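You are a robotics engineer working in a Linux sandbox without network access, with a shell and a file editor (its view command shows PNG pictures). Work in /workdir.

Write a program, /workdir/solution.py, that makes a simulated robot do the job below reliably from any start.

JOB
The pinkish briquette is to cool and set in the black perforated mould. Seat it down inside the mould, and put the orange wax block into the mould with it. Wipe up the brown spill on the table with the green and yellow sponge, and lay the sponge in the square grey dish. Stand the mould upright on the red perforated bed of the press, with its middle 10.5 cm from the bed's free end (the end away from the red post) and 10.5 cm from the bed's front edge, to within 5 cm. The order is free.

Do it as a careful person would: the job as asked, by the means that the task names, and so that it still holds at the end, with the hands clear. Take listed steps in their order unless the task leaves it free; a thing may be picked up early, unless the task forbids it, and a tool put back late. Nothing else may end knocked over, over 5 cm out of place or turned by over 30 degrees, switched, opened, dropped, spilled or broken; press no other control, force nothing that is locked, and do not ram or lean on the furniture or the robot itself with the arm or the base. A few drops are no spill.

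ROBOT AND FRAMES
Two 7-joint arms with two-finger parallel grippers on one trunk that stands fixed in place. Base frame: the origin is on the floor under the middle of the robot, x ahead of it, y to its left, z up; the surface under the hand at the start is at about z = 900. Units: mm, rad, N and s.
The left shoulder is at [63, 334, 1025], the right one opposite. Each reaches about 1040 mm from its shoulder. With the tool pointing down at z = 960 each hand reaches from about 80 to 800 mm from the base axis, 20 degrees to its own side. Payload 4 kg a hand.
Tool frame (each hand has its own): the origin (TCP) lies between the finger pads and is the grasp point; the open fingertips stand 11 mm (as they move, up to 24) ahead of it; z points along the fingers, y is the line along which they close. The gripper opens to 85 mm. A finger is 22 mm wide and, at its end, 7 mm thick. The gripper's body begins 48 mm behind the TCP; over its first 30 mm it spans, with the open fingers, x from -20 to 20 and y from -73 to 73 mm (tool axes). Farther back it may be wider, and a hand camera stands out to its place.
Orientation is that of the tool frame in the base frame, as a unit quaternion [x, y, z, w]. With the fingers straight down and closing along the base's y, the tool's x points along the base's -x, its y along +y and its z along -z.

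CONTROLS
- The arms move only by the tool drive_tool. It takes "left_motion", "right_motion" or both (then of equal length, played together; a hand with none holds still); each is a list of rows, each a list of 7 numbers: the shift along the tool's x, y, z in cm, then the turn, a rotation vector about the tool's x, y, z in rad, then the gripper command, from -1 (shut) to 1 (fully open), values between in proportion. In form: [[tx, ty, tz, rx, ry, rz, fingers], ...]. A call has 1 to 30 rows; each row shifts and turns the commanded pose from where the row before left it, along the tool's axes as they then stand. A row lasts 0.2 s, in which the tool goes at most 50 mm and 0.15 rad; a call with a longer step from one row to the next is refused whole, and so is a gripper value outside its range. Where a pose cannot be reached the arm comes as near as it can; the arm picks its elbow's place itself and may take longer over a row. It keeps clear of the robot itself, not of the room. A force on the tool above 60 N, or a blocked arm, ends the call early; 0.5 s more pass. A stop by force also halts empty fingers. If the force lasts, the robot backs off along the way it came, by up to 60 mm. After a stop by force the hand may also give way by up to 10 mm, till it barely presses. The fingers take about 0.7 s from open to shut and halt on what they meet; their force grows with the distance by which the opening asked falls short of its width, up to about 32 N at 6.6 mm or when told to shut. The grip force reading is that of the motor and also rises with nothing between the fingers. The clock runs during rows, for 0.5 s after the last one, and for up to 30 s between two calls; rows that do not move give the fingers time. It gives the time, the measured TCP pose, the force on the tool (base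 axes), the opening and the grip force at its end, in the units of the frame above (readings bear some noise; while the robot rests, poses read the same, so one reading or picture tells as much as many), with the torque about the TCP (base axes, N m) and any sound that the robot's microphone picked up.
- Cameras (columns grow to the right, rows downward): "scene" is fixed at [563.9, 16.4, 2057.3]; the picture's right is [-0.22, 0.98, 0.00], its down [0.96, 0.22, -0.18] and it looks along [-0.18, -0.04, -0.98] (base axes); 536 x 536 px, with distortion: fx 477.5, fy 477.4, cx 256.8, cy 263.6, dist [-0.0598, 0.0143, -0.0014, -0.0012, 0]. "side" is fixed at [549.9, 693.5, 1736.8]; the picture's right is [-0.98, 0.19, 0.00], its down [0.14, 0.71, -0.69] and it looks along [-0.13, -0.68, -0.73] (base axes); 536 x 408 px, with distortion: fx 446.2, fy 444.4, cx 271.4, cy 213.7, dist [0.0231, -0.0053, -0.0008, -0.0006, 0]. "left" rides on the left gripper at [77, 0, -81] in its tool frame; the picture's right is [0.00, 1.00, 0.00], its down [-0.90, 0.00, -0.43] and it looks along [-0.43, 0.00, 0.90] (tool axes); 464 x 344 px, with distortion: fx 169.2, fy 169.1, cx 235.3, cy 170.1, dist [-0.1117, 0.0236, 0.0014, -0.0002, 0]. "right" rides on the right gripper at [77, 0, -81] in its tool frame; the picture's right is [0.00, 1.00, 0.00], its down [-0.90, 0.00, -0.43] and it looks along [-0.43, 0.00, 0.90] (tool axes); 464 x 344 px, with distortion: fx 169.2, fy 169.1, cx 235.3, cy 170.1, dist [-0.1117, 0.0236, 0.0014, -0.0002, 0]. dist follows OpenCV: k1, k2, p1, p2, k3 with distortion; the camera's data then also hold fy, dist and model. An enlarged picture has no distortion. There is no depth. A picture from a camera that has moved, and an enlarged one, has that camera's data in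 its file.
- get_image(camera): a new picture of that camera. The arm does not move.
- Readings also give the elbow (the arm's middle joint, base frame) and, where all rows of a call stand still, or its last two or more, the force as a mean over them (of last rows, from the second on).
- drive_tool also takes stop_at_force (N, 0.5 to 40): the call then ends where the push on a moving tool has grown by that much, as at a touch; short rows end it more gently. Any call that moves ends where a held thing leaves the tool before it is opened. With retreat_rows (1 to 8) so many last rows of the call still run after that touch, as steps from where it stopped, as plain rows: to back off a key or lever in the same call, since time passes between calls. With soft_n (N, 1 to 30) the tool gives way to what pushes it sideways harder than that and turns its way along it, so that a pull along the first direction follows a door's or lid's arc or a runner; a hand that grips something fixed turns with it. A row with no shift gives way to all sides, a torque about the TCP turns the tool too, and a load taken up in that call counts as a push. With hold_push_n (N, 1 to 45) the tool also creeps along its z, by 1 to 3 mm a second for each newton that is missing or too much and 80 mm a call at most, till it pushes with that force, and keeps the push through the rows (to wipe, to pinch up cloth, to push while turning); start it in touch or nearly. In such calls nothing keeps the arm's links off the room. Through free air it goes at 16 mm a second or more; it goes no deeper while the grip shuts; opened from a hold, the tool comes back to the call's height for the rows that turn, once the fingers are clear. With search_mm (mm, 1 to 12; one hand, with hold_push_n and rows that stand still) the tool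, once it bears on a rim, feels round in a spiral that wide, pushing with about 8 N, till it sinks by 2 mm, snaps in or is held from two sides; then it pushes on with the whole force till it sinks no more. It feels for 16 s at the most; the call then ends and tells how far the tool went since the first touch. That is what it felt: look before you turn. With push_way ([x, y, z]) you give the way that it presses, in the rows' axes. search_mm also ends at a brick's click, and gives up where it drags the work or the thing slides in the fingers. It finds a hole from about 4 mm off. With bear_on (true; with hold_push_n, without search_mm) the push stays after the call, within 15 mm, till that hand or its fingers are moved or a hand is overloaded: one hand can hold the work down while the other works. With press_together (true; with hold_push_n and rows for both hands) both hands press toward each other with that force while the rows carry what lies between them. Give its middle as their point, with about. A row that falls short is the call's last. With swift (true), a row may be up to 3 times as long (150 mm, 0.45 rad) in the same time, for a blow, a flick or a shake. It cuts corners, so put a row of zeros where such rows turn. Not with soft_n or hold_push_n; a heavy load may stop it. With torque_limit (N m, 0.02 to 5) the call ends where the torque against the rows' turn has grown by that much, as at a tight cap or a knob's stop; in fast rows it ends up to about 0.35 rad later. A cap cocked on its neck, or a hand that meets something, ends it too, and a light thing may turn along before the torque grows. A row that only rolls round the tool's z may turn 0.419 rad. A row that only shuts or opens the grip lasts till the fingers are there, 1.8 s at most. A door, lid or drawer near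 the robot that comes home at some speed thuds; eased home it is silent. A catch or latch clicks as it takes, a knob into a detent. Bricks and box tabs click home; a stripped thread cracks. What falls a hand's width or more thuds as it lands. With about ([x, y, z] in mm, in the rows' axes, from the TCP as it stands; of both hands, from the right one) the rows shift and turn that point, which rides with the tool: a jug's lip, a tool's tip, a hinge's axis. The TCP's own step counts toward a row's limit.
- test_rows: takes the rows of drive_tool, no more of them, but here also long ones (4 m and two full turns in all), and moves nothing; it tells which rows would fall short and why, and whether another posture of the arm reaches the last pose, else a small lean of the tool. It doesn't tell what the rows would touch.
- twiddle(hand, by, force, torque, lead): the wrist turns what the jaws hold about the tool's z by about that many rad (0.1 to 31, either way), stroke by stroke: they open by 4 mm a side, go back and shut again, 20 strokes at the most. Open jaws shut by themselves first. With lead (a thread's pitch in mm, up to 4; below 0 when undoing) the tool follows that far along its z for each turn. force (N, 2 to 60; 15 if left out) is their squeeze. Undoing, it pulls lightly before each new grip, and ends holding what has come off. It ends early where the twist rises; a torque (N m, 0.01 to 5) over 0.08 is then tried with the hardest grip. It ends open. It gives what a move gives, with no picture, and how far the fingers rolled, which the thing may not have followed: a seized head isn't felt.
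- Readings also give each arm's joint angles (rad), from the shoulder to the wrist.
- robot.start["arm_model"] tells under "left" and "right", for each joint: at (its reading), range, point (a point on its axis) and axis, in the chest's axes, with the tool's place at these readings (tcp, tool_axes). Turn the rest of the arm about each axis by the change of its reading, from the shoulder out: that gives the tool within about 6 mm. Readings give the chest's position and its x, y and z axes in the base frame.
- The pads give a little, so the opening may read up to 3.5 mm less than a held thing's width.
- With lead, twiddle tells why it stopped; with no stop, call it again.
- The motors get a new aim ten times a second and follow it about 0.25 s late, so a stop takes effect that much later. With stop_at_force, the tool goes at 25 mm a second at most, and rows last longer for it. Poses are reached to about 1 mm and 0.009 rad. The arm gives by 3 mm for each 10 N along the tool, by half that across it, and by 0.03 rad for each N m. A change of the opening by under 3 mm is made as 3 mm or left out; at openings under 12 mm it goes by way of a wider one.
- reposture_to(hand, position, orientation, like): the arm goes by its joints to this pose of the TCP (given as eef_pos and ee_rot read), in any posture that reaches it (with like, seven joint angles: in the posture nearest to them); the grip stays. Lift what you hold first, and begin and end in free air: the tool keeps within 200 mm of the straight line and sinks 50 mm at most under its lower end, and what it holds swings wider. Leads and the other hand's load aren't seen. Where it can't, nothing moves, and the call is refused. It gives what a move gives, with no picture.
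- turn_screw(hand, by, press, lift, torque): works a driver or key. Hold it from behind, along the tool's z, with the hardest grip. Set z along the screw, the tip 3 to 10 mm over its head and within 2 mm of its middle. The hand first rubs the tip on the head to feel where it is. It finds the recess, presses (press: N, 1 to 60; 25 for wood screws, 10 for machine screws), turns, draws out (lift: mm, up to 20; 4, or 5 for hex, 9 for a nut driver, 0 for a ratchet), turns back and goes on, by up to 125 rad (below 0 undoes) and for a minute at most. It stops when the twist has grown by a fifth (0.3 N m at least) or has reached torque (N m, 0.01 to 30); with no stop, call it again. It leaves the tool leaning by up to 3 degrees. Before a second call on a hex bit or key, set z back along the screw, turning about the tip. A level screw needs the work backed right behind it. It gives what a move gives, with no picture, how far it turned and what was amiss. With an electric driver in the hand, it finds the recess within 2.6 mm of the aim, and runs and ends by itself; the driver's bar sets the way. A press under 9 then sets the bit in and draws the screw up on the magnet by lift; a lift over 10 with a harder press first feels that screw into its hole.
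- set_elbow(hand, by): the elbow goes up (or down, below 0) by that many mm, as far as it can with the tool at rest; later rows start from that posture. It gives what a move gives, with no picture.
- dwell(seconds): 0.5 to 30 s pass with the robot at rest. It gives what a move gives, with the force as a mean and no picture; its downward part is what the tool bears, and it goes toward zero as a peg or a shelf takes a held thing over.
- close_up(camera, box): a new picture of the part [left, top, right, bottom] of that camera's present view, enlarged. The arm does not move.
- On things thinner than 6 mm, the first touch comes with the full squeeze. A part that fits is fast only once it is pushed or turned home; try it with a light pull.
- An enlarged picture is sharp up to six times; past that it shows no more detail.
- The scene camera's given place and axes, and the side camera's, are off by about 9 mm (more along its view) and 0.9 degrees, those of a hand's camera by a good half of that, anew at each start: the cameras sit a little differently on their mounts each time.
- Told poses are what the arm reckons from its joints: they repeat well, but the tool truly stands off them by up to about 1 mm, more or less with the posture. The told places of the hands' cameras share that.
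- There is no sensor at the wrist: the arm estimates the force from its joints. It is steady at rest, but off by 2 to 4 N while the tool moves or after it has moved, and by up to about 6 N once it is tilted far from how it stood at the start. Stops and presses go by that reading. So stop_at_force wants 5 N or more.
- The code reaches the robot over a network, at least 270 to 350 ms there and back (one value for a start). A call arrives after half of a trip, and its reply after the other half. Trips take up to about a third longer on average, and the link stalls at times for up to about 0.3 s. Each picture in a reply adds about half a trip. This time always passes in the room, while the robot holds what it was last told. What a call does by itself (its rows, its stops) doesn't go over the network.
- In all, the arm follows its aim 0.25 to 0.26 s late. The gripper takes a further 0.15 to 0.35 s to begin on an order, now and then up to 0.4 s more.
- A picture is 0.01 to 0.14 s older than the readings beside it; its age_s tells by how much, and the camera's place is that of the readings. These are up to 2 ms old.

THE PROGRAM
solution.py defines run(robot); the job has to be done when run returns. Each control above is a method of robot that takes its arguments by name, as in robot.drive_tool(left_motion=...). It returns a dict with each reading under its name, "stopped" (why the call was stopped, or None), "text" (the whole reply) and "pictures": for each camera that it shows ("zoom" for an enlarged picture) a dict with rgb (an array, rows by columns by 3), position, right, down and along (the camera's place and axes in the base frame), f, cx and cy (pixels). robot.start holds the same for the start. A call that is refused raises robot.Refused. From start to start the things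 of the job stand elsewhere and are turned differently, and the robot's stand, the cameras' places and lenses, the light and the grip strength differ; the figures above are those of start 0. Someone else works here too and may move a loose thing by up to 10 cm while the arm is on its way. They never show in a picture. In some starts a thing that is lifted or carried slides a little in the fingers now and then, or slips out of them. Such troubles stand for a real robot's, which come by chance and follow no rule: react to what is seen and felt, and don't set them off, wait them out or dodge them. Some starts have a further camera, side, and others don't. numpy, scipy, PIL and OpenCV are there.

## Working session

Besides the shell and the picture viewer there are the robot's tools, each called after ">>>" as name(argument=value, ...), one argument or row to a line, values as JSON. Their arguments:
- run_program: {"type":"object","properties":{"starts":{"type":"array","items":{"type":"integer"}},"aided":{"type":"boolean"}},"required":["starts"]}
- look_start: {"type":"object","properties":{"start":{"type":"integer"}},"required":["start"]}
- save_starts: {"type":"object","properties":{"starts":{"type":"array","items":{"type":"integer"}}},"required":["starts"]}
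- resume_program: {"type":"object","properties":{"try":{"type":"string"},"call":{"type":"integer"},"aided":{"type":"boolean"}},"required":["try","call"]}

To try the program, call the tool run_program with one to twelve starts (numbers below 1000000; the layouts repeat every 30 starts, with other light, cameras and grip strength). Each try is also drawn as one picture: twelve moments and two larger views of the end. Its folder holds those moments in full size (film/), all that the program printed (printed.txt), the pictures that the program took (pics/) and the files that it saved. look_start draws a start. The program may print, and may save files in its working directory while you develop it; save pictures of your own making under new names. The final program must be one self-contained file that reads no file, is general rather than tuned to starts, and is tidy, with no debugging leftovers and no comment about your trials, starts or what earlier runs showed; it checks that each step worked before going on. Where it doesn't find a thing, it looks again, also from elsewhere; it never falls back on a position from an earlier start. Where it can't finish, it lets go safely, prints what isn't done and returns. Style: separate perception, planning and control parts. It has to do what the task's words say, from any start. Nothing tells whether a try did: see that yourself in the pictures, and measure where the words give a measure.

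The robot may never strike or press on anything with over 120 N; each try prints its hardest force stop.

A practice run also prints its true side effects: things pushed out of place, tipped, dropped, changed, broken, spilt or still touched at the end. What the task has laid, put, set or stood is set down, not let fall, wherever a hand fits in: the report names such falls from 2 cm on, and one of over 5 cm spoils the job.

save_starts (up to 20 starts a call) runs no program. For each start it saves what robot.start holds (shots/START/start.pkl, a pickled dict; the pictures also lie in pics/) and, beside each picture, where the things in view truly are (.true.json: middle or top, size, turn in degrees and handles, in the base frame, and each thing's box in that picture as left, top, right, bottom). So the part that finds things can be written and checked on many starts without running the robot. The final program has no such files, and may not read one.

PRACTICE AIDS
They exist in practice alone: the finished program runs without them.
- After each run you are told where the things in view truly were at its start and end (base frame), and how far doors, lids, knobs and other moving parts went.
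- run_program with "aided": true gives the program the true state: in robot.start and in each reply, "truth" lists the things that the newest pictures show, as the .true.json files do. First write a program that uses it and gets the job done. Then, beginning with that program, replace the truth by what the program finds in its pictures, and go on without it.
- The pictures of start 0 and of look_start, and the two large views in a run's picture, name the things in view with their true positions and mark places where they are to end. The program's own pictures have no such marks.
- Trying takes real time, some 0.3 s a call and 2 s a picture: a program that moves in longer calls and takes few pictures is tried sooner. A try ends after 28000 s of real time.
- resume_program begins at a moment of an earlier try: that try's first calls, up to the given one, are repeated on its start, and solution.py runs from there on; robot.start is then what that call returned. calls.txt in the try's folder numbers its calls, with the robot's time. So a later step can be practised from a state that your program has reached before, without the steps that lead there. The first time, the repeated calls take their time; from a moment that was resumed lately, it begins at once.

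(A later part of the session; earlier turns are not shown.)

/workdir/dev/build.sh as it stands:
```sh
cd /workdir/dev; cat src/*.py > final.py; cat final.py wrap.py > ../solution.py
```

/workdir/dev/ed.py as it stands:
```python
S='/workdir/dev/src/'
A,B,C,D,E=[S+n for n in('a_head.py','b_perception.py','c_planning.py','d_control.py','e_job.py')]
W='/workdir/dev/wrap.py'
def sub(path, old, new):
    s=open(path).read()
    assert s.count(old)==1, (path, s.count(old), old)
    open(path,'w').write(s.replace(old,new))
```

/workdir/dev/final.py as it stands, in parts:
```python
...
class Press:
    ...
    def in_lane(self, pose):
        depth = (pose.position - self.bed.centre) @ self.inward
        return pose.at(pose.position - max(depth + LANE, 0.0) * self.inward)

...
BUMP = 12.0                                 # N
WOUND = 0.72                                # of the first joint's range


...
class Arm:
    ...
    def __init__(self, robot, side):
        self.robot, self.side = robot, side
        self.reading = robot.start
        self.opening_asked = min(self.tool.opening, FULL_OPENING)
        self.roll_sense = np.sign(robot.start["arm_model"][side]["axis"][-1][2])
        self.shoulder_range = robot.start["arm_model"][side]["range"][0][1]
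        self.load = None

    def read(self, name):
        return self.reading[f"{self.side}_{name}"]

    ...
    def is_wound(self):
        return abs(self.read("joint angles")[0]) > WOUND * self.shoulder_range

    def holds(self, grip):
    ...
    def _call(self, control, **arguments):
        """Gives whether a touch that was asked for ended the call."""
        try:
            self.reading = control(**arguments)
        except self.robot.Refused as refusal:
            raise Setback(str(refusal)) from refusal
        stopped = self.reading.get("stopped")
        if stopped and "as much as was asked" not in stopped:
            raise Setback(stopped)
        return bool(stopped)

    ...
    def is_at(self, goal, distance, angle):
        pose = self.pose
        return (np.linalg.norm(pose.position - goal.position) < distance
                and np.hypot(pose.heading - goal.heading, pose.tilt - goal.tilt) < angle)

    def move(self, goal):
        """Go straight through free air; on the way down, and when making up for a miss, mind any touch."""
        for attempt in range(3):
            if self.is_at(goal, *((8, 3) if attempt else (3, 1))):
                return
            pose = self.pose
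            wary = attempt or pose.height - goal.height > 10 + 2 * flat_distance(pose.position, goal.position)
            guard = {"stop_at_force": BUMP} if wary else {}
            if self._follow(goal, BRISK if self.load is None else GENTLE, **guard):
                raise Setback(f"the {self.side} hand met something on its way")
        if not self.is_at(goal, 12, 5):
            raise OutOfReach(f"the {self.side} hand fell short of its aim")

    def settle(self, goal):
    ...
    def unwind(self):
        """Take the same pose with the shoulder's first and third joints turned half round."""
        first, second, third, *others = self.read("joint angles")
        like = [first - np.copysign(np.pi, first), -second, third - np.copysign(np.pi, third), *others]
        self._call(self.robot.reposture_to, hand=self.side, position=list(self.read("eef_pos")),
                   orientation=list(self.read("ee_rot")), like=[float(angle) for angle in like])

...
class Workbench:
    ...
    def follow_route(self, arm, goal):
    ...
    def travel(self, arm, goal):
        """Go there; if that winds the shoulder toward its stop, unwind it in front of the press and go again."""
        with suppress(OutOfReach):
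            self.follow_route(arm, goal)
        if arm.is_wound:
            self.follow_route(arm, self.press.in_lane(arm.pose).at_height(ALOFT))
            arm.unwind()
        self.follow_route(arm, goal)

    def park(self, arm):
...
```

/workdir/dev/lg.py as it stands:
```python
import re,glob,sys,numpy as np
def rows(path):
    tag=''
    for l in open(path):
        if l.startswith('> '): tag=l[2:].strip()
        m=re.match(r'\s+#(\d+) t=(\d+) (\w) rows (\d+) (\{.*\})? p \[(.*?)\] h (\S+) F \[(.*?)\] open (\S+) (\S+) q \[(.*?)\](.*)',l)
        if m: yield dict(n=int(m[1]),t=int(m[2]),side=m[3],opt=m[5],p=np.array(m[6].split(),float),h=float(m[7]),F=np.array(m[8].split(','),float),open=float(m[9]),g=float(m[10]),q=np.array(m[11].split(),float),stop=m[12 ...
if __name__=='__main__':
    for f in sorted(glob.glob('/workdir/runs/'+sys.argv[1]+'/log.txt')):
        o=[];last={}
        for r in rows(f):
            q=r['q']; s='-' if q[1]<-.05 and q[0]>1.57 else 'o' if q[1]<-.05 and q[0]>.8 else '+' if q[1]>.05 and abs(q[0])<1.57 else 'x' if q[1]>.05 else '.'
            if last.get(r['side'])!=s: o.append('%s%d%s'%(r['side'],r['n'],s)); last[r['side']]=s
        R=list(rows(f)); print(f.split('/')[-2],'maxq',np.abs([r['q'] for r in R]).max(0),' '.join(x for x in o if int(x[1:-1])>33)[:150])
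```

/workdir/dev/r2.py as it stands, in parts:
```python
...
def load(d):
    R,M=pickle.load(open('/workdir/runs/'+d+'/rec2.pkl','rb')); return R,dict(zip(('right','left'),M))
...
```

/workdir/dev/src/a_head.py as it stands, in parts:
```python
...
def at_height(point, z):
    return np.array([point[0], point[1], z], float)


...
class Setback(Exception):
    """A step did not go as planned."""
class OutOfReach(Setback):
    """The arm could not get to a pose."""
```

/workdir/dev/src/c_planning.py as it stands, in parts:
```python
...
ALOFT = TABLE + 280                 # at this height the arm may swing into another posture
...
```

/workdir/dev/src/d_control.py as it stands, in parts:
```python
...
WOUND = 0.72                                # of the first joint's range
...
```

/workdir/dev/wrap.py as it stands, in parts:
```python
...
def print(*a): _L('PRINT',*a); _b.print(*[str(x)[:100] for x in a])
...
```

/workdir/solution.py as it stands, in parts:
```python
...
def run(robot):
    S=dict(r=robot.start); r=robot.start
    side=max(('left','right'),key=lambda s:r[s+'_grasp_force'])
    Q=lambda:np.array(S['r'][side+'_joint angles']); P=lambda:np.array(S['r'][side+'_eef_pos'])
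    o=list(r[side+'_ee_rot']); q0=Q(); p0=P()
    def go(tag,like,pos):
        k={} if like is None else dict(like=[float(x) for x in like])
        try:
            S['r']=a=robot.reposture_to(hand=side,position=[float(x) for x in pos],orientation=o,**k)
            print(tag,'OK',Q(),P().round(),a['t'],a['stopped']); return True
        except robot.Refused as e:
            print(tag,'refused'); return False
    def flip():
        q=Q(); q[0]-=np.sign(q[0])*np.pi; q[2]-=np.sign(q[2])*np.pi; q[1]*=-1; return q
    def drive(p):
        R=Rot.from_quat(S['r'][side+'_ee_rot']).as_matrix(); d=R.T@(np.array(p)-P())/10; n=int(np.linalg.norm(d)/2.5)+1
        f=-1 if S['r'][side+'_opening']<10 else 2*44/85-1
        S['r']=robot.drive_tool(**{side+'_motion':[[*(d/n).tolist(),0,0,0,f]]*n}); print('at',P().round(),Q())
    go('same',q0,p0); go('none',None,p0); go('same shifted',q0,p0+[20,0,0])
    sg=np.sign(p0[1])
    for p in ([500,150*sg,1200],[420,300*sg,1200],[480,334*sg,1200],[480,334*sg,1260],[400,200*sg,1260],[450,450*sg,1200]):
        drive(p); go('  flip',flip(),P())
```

```bash
cd /workdir; grep -h -B1 UNWIND runs/016_*/log.txt | grep -v '^--' | cut -c1-170; python3 - <<'E'
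import pickle,glob
f=sorted(glob.glob('/workdir/shots/*/start.pkl'))[0]
s=pickle.load(open(f,'rb'))
import numpy as np
np.set_printoptions(precision=2,suppress=True)
for k,v in s['arm_model']['left'].items(): print(k,np.array(v))
E
```

```text
   #38 t=76 l rows 1  p [ 407.1  107.1 1180.2] h -90 F [1.9, -1.9, 2.1] open 85.2 0.0 q [ 2.3 -0.4  1.6  1.4  0.   1.4  0.9] 
   #39 UNWIND left [-0.7  0.4 -1.4  1.4  0.   1.4  0.9] None
   #130 t=262 l rows 6  p [ 406.8  220.3 1178. ] h 0 F [0.2, 1.3, -8.7] open 4.0 29.7 q [-2.   0.2 -2.6  1.7  0.5  1.2 -0.7] 
   #131 UNWIND left [ 1.1 -0.3  0.4  1.8  0.5  1.2 -0.8] None
   #280 t=555 r rows 3  p [ 408.2 -388.5 1180.2] h 76 F [-1.8, 0.4, -1.4] open 85.2 0.0 q [ 1.7 -0.8  1.1  1.4  0.4  1.7  0.9] 
   #281 UNWIND right [-1.3  0.8 -1.9  1.4  0.4  1.7  0.9] None
   #300 t=601 r rows 2  p [ 408.  -267.6 1180. ] h -21 F [-0.6, -0.2, 0.0] open 80.0 0.0 q [-2.2  0.  -2.5  1.5  0.1  1.5 -0.6] 
   #301 UNWIND right [-1.3  0.  -1.6  1.5  0.2  1.5 -0.7] None
   #36 t=68 l rows 2  p [ 498.3  102.7 1180.6] h -87 F [-1.0, -1.0, 0.3] open 85.1 0.0 q [ 2.6 -0.6  1.7  1.2  0.3  1.5  0.8] 
   #37 UNWIND left [-0.4  0.6 -1.3  1.1  0.3  1.5  0.8] None
   #38 t=74 l rows 1  p [ 507.4  102.4 1179.8] h 269 F [0.6, 1.2, -0.7] open 85.3 0.0 q [ 2.7 -0.6  1.7  1.1  0.3  1.6  0.8] 
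   #39 UNWIND left [-0.4  0.6 -1.3  1.   0.3  1.6  0.9] None
   #217 t=401 l rows 2  p [ 507.2  171.6 1180.7] h 0 F [-0.1, -0.6, -0.4] open 85.3 0.1 q [-1.7 -0.3 -1.8  1.4 -0.2  1.3 -0.1] 
   #218 UNWIND left [ 1.5  0.2  1.3  1.4 -0.1  1.2 -0.2] None
   #36 t=67 l rows 2  p [ 452.3  114.3 1180.6] h 267 F [-0.3, 0.0, -0.8] open 85.3 0.0 q [ 2.5 -0.5  1.7  1.3  0.2  1.5  0.9] 
   #37 UNWIND left [-0.6  0.5 -1.4  1.2  0.2  1.5  0.9] None
   #275 t=497 l rows 2  p [ 456.7  157.5 1179.6] h -0 F [-0.3, -1.2, -0.2] open 85.3 0.0 q [-1.8 -0.  -2.3  1.5  0.2  1.2 -0.5] 
   #276 UNWIND left [ 0.2  0.  -0.3  1.5  0.3  1.3 -0.6] None
   #38 t=69 l rows 1  p [ 407.2  104.8 1179.9] h 270 F [-0.2, -0.9, 2.4] open 85.2 0.1 q [ 2.3 -0.3  1.6  1.4 -0.   1.4  1. ] 
   #39 UNWIND left [-0.7  0.4 -1.4  1.4  0.   1.4  0.9] None
   #119 t=236 l rows 6  p [ 407.2  220.6 1179.6] h -0 F [0.0, -0.5, -7.8] open 4.0 36.6 q [-2.   0.2 -2.6  1.7  0.5  1.2 -0.7] 
   #120 UNWIND left [ 1.1 -0.3  0.4  1.8  0.5  1.2 -0.8] None
   #252 t=481 r rows 10  p [ 406.7 -445.6 1180.2] h 44 F [0.7, 0.9, -0.3] open 45.6 5.9 q [ 1.6 -0.5  1.3  1.4  0.4  1.7  0.6] 
   #253 UNWIND right [-1.5  0.5 -1.8  1.3  0.4  1.7  0.6] None
   #176 t=328 r rows 6  p [ 424.2 -416.9 1180.3] h 80 F [-0.3, -0.3, -0.2] open 80.3 0.0 q [ 2.2 -0.2  2.5  1.3 -0.1  1.7  1.7] 
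   #177 UNWIND right [-0.9  0.2 -0.6  1.2 -0.1  1.7  1.7] None
   #187 t=330 r rows 3  p [ 468.   -55.9 1180.7] h 0 F [-1.5, -1.5, -0.6] open 85.3 0.2 q [ 3.1 -0.4  1.9  1.2  0.7  1.6 -1. ] 
   #188 UNWIND right [ 0.1  0.4 -1.1  1.2  0.7  1.6 -1. ] None
   #36 t=68 l rows 2  p [ 411.9   99.9 1179.8] h 269 F [-0.1, -0.3, -1.0] open 85.2 0.1 q [ 2.3 -0.4  1.6  1.4  0.1  1.4  0.9] 
   #37 UNWIND left [-0.7  0.4 -1.4  1.4  0.1  1.4  0.9] None
   #164 t=293 r rows 2  p [ 456.1 -272.1 1179.1] h 66 F [0.2, -0.6, 1.0] open 80.0 0.0 q [ 2.1 -0.3  1.8  1.3  0.1  1.6  0.9] 
   #165 UNWIND right [-0.9  0.3 -1.2  1.3  0.2  1.6  0.8] None
   #174 t=329 r rows 4  p [ 363.2 -355.5 1179.7] h 41 F [-0.4, 1.5, -0.3] open 85.2 0.1 q [ 2.   0.2  2.7  1.7 -0.5  1.6  1.5] 
   #175 UNWIND right [-1.1 -0.2 -0.5  1.7 -0.5  1.6  1.4] None
at [ 0.71 -0.01  0.22  1.3   0.    1.85  2.66]
range [[-3.05  3.05]
 [-2.2   2.2 ]
 [-3.05  3.05]
 [ 0.03  2.53]
 [-3.05  3.05]
 [-2.04  2.04]
 [-3.05  3.05]]
point [[  60.   330.  -128.4]
 [  63.5  334.1    0. ]
 [  66.2  340.2  210.4]
 [  61.8  335.8  420.8]
 [ 235.8  236.2  477.9]
 [ 325.8  188.3  506.9]
 [ 325.5  188.3  339.4]]
axis [[ 0.    0.   -1.  ]
 [ 0.65  0.76  0.  ]
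 [-0.01  0.01  1.  ]
 [ 0.47  0.88 -0.  ]
 [ 0.85 -0.45  0.27]
 [ 0.47  0.88  0.  ]
 [-0.    0.   -1.  ]]
slides [False False False False False False False]
tcp [325.4 188.4 197.4]
tool_axes [[-1.  0.  0.]
 [ 0.  1.  0.]
 [-0.  0. -1.]]
```

```bash
cd /workdir/dev; cat > fk.py <<'E'
import pickle,glob,numpy as np
from scipy.spatial.transform import Rotation as Rot
np.set_printoptions(precision=2,suppress=True)
M=pickle.load(open(sorted(glob.glob('/workdir/shots/*/start.pkl'))[0],'rb'))['arm_model']
def fk(side,q):
    m=M[side]; R=np.eye(3); t=np.zeros(3); pts=[]
    for i in range(7):
        p=np.array(m['point'][i]); Ri=Rot.from_rotvec(np.array(m['axis'][i])*(q[i]-m['at'][i])).as_matrix()
        pts.append(R@p+t); t=R@(p-Ri@p)+t; R=R@Ri
    return R@np.array(m['tcp'])+t+[0,0,1024.8],R@np.array(m['tool_axes']).T,np.array(pts)+[0,0,1024.8]
if __name__=='__main__':
  for ok,side,q in [(0,'left',[-1.5,-0.09,-2.06,1.51,0.21,1.16,-0.63]),(0,'left',[-2.,0.24,-2.62,1.73,0.43,1.2,-0.68]),(0,'right',[2.26,0.13,2.05,1.5,-0.07,1.5,-0.23]),(0,'left',[-1.62,0.44,-2.33,1.68,0.65,1.36,-0.7]),(0,'right',[1.7,-0.6,1.5,1.3,0.4,1.8,1.3]),
    (1,'left',[2.3,-0.4,1.6,1.4,0.,1.4,0.9]),(1,'right',[1.7,-0.8,1.1,1.4,0.4,1.7,0.9]),(1,'left',[-1.7,-0.3,-1.8,1.4,-0.2,1.3,-0.1]),(1,'right',[2.2,-0.2,2.5,1.3,-0.1,1.7,1.7]),(1,'right',[2.,0.2,2.7,1.7,-0.5,1.6,1.5]),(1,'left',[2.7,-0.6,1.7,1.1,0.3,1.6,0.8])]:
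    q=np.array(q); l=q.copy(); l[0]-=np.sign(q[0])*np.pi; l[2]-=np.sign(q[2])*np.pi; l[1]*=-1
    P=np.array([fk(side,x)[0] for x in np.linspace(q,l,40)]); d=P-P[0]
    print(ok,side,q[:3],'dev %.0f sink %.0f rise %.0f end'%(np.linalg.norm(d,axis=1).max(),-d[:,2].min(),d[:,2].max()),d[-1])
E
python3 fk.py
```

```text
0 left [-1.5  -0.09 -2.06] dev 34 sink 6 rise 25 end [23.53 -1.58  0.01]
0 left [-2.    0.24 -2.62] dev 75 sink 72 rise 3 end [21.43  9.88 -0.01]
0 right [2.26 0.13 2.05] dev 38 sink 26 rise 8 end [-18.09 -15.02  -0.02]
0 left [-1.62  0.44 -2.33] dev 96 sink 80 rise 41 end [23.54  1.24 -0.02]
0 right [ 1.7 -0.6  1.5] dev 154 sink 23 rise 128 end [-23.3   -3.09  -0.05]
1 left [ 2.3 -0.4  1.6] dev 84 sink 49 rise 69 end [-17.62  15.64   0.02]
1 right [ 1.7 -0.8  1.1] dev 158 sink 72 rise 112 end [-23.3   -3.09  -0.05]
1 left [-1.7 -0.3 -1.8] dev 101 sink 16 rise 86 end [23.38  3.12  0.03]
1 right [ 2.2 -0.2  2.5] dev 65 sink 1 rise 60 end [-18.96 -13.9   -0.04]
1 right [2.  0.2 2.7] dev 54 sink 42 rise 5 end [-21.34  -9.86  -0.02]
1 left [ 2.7 -0.6  1.7] dev 211 sink 22 rise 174 end [-10.13  21.25   0.03]
```

```bash
cd /workdir; for s in 42 39; do echo == $s; grep -B9 -m1 -E 'PRINT' runs/014_start$s/log.txt | cut -c1-260; done; cd dev; python3 lg.py '014_*' | cut -c1-200
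```

```text
== 42
> set_down 
   #47 t=87 l rows 3  p [ 453.5   79.8 1065.6] h -87 F [-0.2, -1.3, -8.8] open 4.0 19.3 q [ 2.4 -0.6  1.7  1.7  0.2  1.   0.8] 
   #48 t=91 l rows 12  p [ 509.4  107.4 1064.2] h -0 F [-0.4, -0.8, -8.5] open 4.0 19.3 q [ 3.  -0.2  2.3  1.8  0.7  0.9 -1. ] 
   #49 t=95 l rows 13  p [ 754.2  108.6 1061.1] h -0 F [0.9, 1.2, -5.5] open 4.0 18.8 q [ 3.1 -1.   1.6  0.9  1.5  1.5 -0.9] 
   >> left hand out of reach, approached as far as the arm can: row 13 (row 13: joint 1 at its end (1 is at the shoulder); short by 21.0 mm and 0.0 rad)
   #50 t=96 l rows 1 {'stop_at_force': 12.0} p [ 756.1  108.8 1062. ] h -0 F [-1.9, -0.7, -6.7] open 4.0 19.1 q [ 3.1 -1.   1.6  0.9  1.5  1.5 -0.9] 
   >> left hand out of reach, approached as far as the arm can: row 1 (row 1: joint 1 at its end (1 is at the shoulder); short by 20.0 mm and 0.0 rad)
   #51 t=97 l rows 1 {'stop_at_force': 12.0} p [ 758.2  110.1 1061.7] h -0 F [-0.6, -0.7, -7.7] open 4.0 19.4 q [ 3.1 -1.   1.7  0.9  1.5  1.5 -0.9] 
   >> left hand out of reach, approached as far as the arm can: row 1 (row 1: joint 1 at its end (1 is at the shoulder); short by 17.0 mm and 0.017 rad)
PRINT Setback in 'stand the mould': the left hand fell short of its aim
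== 39
> examine wax block
   #101 t=186 l rows 7  p [ 505.9  169.3 1109.7] h -0 F [1.7, 0.4, 0.4] open 85.2 0.0 q [ 2.6 -0.7  1.3  1.7  1.1  1.6 -1.3] 
   #102 t=190 l rows 12  p [ 507.1  223.9 1080.5] h 86 F [0.8, -2.5, 2.5] open 85.2 0.0 q [ 3.  -0.7  2.   1.3  0.9  1.9 -2.4] 
   #103 t=191 l rows 3  p [ 571.9  223.7 1079.2] h 85 F [-0.4, -3.2, 1.1] open 85.2 0.0 q [ 3.1 -0.9  1.8  1.   1.2  2.1 -2.3] 
   >> left hand out of reach, approached as far as the arm can: row 3 (row 3: joint 1, 6 at its end (1 is at the shoulder); short by 19.0 mm and 0.0 rad)
   #104 t=192 l rows 1 {'stop_at_force': 12.0} p [ 576.   224.7 1078.9] h 85 F [1.0, -2.0, 2.2] open 85.2 0.1 q [ 3.1 -0.9  1.8  1.   1.2  2.  -2.3] 
   >> left hand out of reach, approached as far as the arm can: row 1 (row 1: joint 1, 6 at its end (1 is at the shoulder); short by 15.0 mm and 0.0 rad)
   #105 t=193 l rows 1 {'stop_at_force': 12.0} p [ 579.4  226.3 1078.7] h 85 F [0.6, -2.4, 1.9] open 85.2 0.0 q [ 3.1 -0.9  1.8  1.   1.2  2.  -2.3] 
   >> left hand out of reach, approached as far as the arm can: row 1 (row 1: joint 1, 6 at its end (1 is at the shoulder); short by 12.0 mm and 0.017 rad)
PRINT Setback in 'add the wax': the left hand fell short of its aim
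014_start31 maxq [2.2 0.8 2.7 2.1 0.8 2.  2.3] l35+ l78. l79+ l121. l122+ l138. r140+ r143o r148+ r174o r177- r186o r187x l199+ l206.
014_start33 maxq [3.1 1.  2.2 2.1 1.  2.1 2.2] l35. l39+ l61. l62o l75+ l76. l77+ l101. l102+ l119. l120+ l135. r138+ r141- r200o l203+ l208. l209o
014_start35 maxq [3.1 1.  2.2 2.2 1.1 2.  2.5] l35+ l49. l50+ l63. l64+ l77. l78o l79+ l103. l104+ l121. l122+ l137. l138o r140+ r143o r148- r201o l203. l204+ l209. l210o
014_start36 maxq [2.5 0.7 1.9 2.2 0.8 2.1 1.8] l35- l50o l51+ l58o l63. l247o r249. r252o r258+ r267. r269+ r281. r287+ r301. r306+ r313. r314o l316. l519o
014_start37 maxq [2.  0.8 2.7 2.2 0.8 2.  2.3] l35+ l39. l40+ l44. l45+ l61. l62+ l89. l90+ l132. l133+ l149o r151. r154o r160- r168x r169+ r182o r185+ r200. r203o r204+ r211x l214+ l221o
014_start38 maxq [1.5 0.9 1.4 2.4 0.9 2.  2.4] l39+ l48. l49+ l62. l63+ l76. l81+ l102. l103+ l119. l121+ l136. l137o r139. r142o r156+ r169o r186. r189o l198. l199+ l204. l205o
014_start39 maxq [3.1 1.1 2.3 2.1 1.5 2.1 2.7] l35- l151o r153+ r156o r161- r214o l216+ l223o
014_start40 maxq [1.9 0.7 2.1 2.3 0.8 2.  2.2] l35+ l48. l49+ l62. l63+ l77. l78+ l103o l107+ l124. l125+ l141. r143. r146o r156- r158o r160x r161+ r174. r177o r180- r191. r194o l205+ l212o
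014_start41 maxq [3.1 0.9 2.1 2.2 1.  2.  2.3] l35+ l65. l66+ l79. l80o l93. l95+ l119. l120+ l137. l138+ l153. r156+ r160o r165- r218o l221+ l226.
014_start42 maxq [3.1 1.1 2.3 2.  1.5 2.  1.8] l35-
014_start43 maxq [1.4 0.7 0.9 2.3 0.8 2.1 2.3] l35+ l48. l49+ l61. l67+ l74. l77+ l101. l102+ l119. l120+ l135. r138+ r141o r142. r146o r147. r151+ r153. r155+ r190. r191+ r198. r199o l202+ l207. l
014_start44 maxq [1.7 1.  1.8 2.2 0.8 2.1 2.1] l35+ l49. l50+ l63. l64o l77. l79+ l103. l104+ l121. l122+ l137. r140+ r143o r144. r145+ r193o r194- r201o l205+ l210.
```

```bash
cd /workdir; python3 - <<'E'
s=open('solution.py').read()
i=s.index("    go('same',q0,p0)")
s=s[:i]+'''    def raw(p,f,**k):
        R=Rot.from_quat(S['r'][side+'_ee_rot']).as_matrix(); d=R.T@(np.array(p)-P())/10; n=int(np.linalg.norm(d)/2.5)+1
        S['r']=robot.drive_tool(**{side+'_motion':[[*(d/n).tolist(),0,0,0,f]]*n},**k); print('at',P().round(),Q())
    for d in (0.3,0.6,1.0,1.5,2.0,2.5):
        l=Q(); l[0]+=d; l[2]+=d
        if go('shift %.1f'%d,l,P()): go(' back',q0,p0)
    raw([420,112,1180],-1); raw([420,112,1010],-1); raw([420,112,900],-1,stop_at_force=12); raw(P(),-0.4); raw([420,112,1180],-0.4); raw([456,112,1180],1)
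    go('empty flip',flip(),P())
'''
open('solution.py','w').write(s)
E
```

```text
(no output)
```

>>> resume_program(
  try="016_start47",
  call=67,
)

```text
start 47: the program ran to its end; ended at 160 s after 15 calls; force stops 0; side effects: sponge was laid on the spill, not wiped over it; picture: runs/021_start47/film.png
truly, at the start (base frame, mm): wet paper briquette middle [440.0, 320.0, 928.0], turned 0.0 degrees; briquette mould middle [472.0, 87.0, 950.0], turned 177.0 degrees; wax block middle [540.0, 250.0, 911.0], turned -90.0 degrees; sponge middle [330.0, -194.0, 916.0]; clip dish middle [566.0, -414.0, 912.0], turned 21.0 degrees; press loading bed top [730.0, 155.0, 945.0], turned -90.0 degrees; briquette press ram middle [730.0, -95.0, 1092.0], slid to 0.0 (shut -2.0, open 50.0); briquette press lever middle [730.0, 90.0, 1324.0], turned to -0.0 degrees (shut 0.0, open 38.0); rubber glove middle [560.0, 513.0, 1028.0], its own corners [[597.0, 567.0, 973.0], [605.0, 469.0, 973.0], [535.0, 480.0, 952.0], [524.0, 558.0, 975.0]], 35% lying open
truly, at the end (base frame, mm): wet paper briquette middle [440.0, 320.0, 928.0], turned 0.0 degrees; briquette mould middle [421.0, 176.0, 950.0], turned -90.0 degrees; wax block middle [540.0, 250.0, 911.0], turned -90.0 degrees; sponge middle [330.0, -194.0, 916.0]; clip dish middle [566.0, -414.0, 912.0], turned 21.0 degrees; press loading bed top [730.0, 155.0, 945.0], turned -90.0 degrees; briquette press lever middle [730.0, 90.0, 1324.0], turned to -0.0 degrees (shut 0.0, open 38.0); briquette press ram middle [730.0, -95.0, 1092.0], slid to 0.0 (shut -2.0, open 50.0); rubber glove middle [560.0, 513.0, 1028.0], its own corners [[597.0, 567.0, 973.0], [605.0, 469.0, 973.0], [535.0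, 480.0, 952.0], [524.0, 558.0, 975.0]], 35% lying open
truly, parts that move: briquette press ram slides from -2 (shut) to 50 (open) mm: 0 at the start, 0 to 0 on the way, 0 at the end; briquette press lever turns from 0 (shut) to 38 (open) degrees: -0 at the start, -0 to -0 on the way, -0 at the end
shift 0.3 OK [-1.33 -0.14 -1.83  1.5   0.12  1.16 -0.56] [ 456.  112. 1180.] 132.7 None
 back OK [-1.43 -0.11 -1.97  1.5   0.18  1.16 -0.6 ] [ 456.  112. 1180.] 134.1 None
shift 0.6 OK [-1.29 -0.17 -1.75  1.5   0.07  1.16 -0.51] [ 456.  111. 1180.] 135.8 None
 back OK [-1.41 -0.12 -1.94  1.5   0.17  1.16 -0.59] [ 456.  112. 1180.] 137.3 None
shift 1.0 refused
shift 1.5 refused
shift 2.0 refused
shift 2.5 refused
at [ 420.  112. 1179.] [-1.19  0.01 -1.96  1.56  0.38  1.22 -0.83]
at [ 419.  112. 1012.] [-1.39 -0.19 -1.99  2.02  0.21  0.64 -0.78]
at [420. 111. 974.] [-1.48 -0.28 -2.04  2.08  0.11  0.51 -0.71]
at [420. 112. 975.] [-1.49 -0.27 -2.04  2.09  0.11  0.5  -0.7 ]
at [ 419.  112. 1180.] [-1.11  0.02 -1.89  1.56  0.39  1.23 -0.84]
at [ 456.  112. 1180.] [-1.35 -0.13 -1.86  1.5   0.14  1.16 -0.57]
empty flip OK [ 1.64  0.01  0.94  1.55  0.34  1.2  -0.77] [ 456.  112. 1180.] 160.1 None
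```

```bash
cd /workdir; cat > solution.py <<'E'
import numpy as np
from scipy.spatial.transform import Rotation as Rot
np.set_printoptions(precision=2,suppress=True)
def run(robot):
    S=dict(r=robot.start); r=robot.start
    side='left'
    Q=lambda:np.array(S['r'][side+'_joint angles']); P=lambda:np.array(S['r'][side+'_eef_pos'])
    f=-1 if r['left_opening']<10 else 1
    def raw(p,**k):
        R=Rot.from_quat(S['r'][side+'_ee_rot']).as_matrix(); d=R.T@(np.array(p)-P())/10; n=int(np.linalg.norm(d)/2.2)+1
        S['r']=robot.drive_tool(**{side+'_motion':[[*(d/n).tolist(),0,0,0,f]]*n},**k); print('at',P().round(),Q(),S['r']['left_elbow'],[l[-90:] for l in S['r']['text'].split('\n') if 'out of reach' in l])
    p0=P(); print(p0,Q(),r['left_elbow'])
    for i in range(2):
        S['r']=robot.set_elbow(hand=side,by=-40); print('elbow',P(),Q(),S['r']['left_elbow'],S['r']['t'],S['r']['stopped'])
        raw(p0+[24,0,0])
    if f<0: raw(p0+[24,0,-25]); raw(p0+[24,0,10]); raw(p0+[-250,0,10])
E
```

```text
(no output)
```

>>> resume_program(
  try="014_start42",
  call=49,
)

```text
start 42: the program ran to its end; ended at 106 s after 7 calls; force stops 0; side effects: mould is still touched; sponge was laid on the spill, not wiped over it; picture: runs/022_start42/film.png
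truly, at the start (base frame, mm): wet paper briquette middle [402.0, 291.0, 928.0], turned -178.0 degrees; briquette mould middle [520.0, 80.0, 950.0], turned -178.0 degrees; wax block middle [590.0, 250.0, 911.0], turned -90.0 degrees; sponge middle [479.0, -398.0, 916.0]; clip dish middle [720.0, -380.0, 912.0], turned -121.0 degrees; press loading bed top [780.0, 155.0, 945.0], turned -90.0 degrees; briquette press ram middle [780.0, -95.0, 1092.0], slid to 0.0 (shut -2.0, open 50.0)
truly, at the end (base frame, mm): wet paper briquette middle [402.0, 291.0, 928.0], turned -178.0 degrees; briquette mould middle [506.0, 174.0, 1037.0], turned -90.0 degrees; wax block middle [590.0, 250.0, 911.0], turned -90.0 degrees; sponge middle [479.0, -398.0, 916.0]; clip dish middle [720.0, -380.0, 912.0], turned -121.0 degrees; press loading bed top [780.0, 155.0, 945.0], turned -90.0 degrees; briquette press ram middle [780.0, -95.0, 1092.0], slid to 0.0 (shut -2.0, open 50.0); briquette press lever middle [780.0, 90.0, 1324.0], turned to -0.0 degrees (shut 0.0, open 38.0); rubber glove middle [610.0, 513.0, 1028.0], its own corners [[647.0, 567.0, 973.0], [655.0, 469.0, 973.0], [585.0, 480.0, 952.0], [574.0, 558.0, 975.0]], 35% lying open; pulp wad middle [745.0, 455.0, 952.0], turned -83.0 degrees
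truly, parts that move: briquette press ram slides from -2 (shut) to 50 (open) mm: 0 at the start, 0 to 0 on the way, 0 at the end; briquette press lever turns from 0 (shut) to 38 (open) degrees: -0 at the start, -0 to -0 on the way, -0 at the end
[ 754.2  108.5 1061.3] [ 3.06 -1.04  1.62  0.95  1.51  1.51 -0.86] [419.9, 349.0, 1243.2]
elbow [ 754.1  108.1 1061.7] [ 3.06 -1.04  1.62  0.94  1.51  1.51 -0.86] [420.1, 347.0, 1242.9] 96.3 None
at [ 756.  110. 1062.] [ 3.06 -1.03  1.64  0.94  1.48  1.5  -0.85] [417.0, 348.1, 1246.9] ['an: row 1 (row 1: joint 1 at its end (1 is at the shoulder); short by 10.0 mm and 0.0 rad)']
elbow [ 755.7  109.5 1061.8] [ 3.06 -1.03  1.64  0.94  1.48  1.5  -0.85] [417.0, 348.1, 1246.9] 98.8 None
at [ 757.  109. 1062.] [ 3.06 -1.04  1.62  0.94  1.5   1.5  -0.86] [420.0, 347.9, 1242.9] ['an: row 1 (row 1: joint 1 at its end (1 is at the shoulder); short by 10.0 mm and 0.0 rad)']
at [ 762.  112. 1056.] [ 3.06 -1.04  1.66  0.93  1.48  1.48 -0.85] [419.2, 348.0, 1243.8] ['can: row 1 (row 1: joint 1 at its end (1 is at the shoulder); short by 9.0 mm and 0.0 rad)']
at [ 764.  111. 1056.] [ 3.06 -1.04  1.66  0.92  1.48  1.48 -0.84] [420.2, 345.9, 1243.0] ['an: row 1 (row 1: joint 1 at its end (1 is at the shoulder); short by 10.0 mm and 0.0 rad)']
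at [ 504.  108. 1070.] [ 2.77 -0.75  1.38  1.76  1.24  1.52 -1.49] [326.0, 420.8, 1338.1] []
```

```bash
cd /workdir/dev; python3 - <<'E'
from ed import *
sub(D,'''WOUND = 0.72                                # of the first joint's range
''','''SHOULDER_PLAY, SHOULDER_BIAS = 1.85, 0.8    # rad, of the first joint
''')
sub(D,'''        self.shoulder_range = robot.start["arm_model"][side]["range"][0][1]
''','''        self.shoulder_home = 0.0
''')
sub(D,'''        return abs(self.read("joint angles")[0]) > WOUND * self.shoulder_range
''','''        """Whether the first joint has drifted so far that it may run into its stop."""
        return abs(self.read("joint angles")[0] - self.shoulder_home) > SHOULDER_PLAY
''')
sub(D,'''            raise Setback(str(refusal)) from refusal''','''            raise OutOfReach(str(refusal)) from refusal''')
sub(D,'''        if not self.is_at(goal, 12, 5):
            raise OutOfReach''','''        if not self.is_at(goal, 12, 5):
            self.shoulder_home = -np.copysign(SHOULDER_BIAS, self.read("joint angles")[0])
            raise OutOfReach''')
sub(E,'''        """Go there; if that winds the shoulder toward its stop, unwind it in front of the press and go again."""
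        with suppress(OutOfReach):
            self.follow_route(arm, goal)
        if arm.is_wound:
            self.follow_route(arm, self.press.in_lane(arm.pose).at_height(ALOFT))
            arm.unwind()
        self.follow_route(arm, goal)
''','''        """Go there. A wound shoulder is unwound in front of the press; with a load, only if need be."""
        with suppress(OutOfReach):
            self.follow_route(arm, goal)
        if arm.is_wound and not (arm.load and arm.is_at(goal, 12, 5)):
            with suppress(OutOfReach):
                self.follow_route(arm, self.press.in_lane(arm.pose).at_height(ALOFT))
                arm.unwind()
        self.follow_route(arm, goal)
''')
E
grep -n "park" src/*.py; grep -h -A0 'p \[ 2[78][0-9]\.. *-\?4[45]' ../runs/016_*/log.txt | sed 's/.*\( [lr] \)rows.*q \[/\1/' | awk '{print $1,$2,$3}' | sort | uniq -c
```

```text
src/c_planning.py:134:def parking_pose(side):
src/e_job.py:43:        arm.move(parking_pose(arm.side))
src/e_job.py:75:        self.park(arm)
src/e_job.py:79:            self.park(each)
src/e_job.py:135:    def park(self, arm):
src/e_job.py:136:        self.travel(arm, parking_pose(arm.side))
src/e_job.py:377:            self.bench.park(arm)
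     61 --  
      1 l -0.2 -0.1
      1 l -0.2 -0.2
      1 l -0.3 -0.1
      1 l -0.3 -0.2
      1 l -0.4 -0.1
      1 l -0.4 -0.2
      2 l -0.6 -0.1
      2 l -0.8 -0.1
      2 l -1.6 0.8
      3 l -1.8 0.5
      1 l -1.8 0.6
      4 l 0.1 -0.2
      2 l 0.3 -0.2
      2 l 0.6 -0.3
      6 l 0.7 -0.3
      2 l 0.8 -0.3
      2 l 0.9 -0.4
      6 l 1. -0.4
      3 l 1. -0.5
      3 l 1.1 -0.5
      3 l 1.2 -0.5
      1 l 1.2 -0.6
      8 l 1.4 -0.6
      4 l 1.4 -0.7
      2 l 1.4 -0.8
      3 r -0.1 -0.2
      1 r -0.2 -0.2
      2 r -0.4 -0.1
      2 r -0.8 -0.1
      2 r -1.6 0.8
      2 r -1.8 0.5
      2 r 0.7 -0.3
      5 r 1.2 -0.5
      1 r 1.2 -0.6
      1 r 1.3 -0.6
     10 r 1.4 -0.6
      3 r 1.4 -0.7
      2 r 1.5 -0.8
```

```bash
cd /workdir; sh dev/build.sh; python3 -c "import solution"
```

```text
(no output)
```

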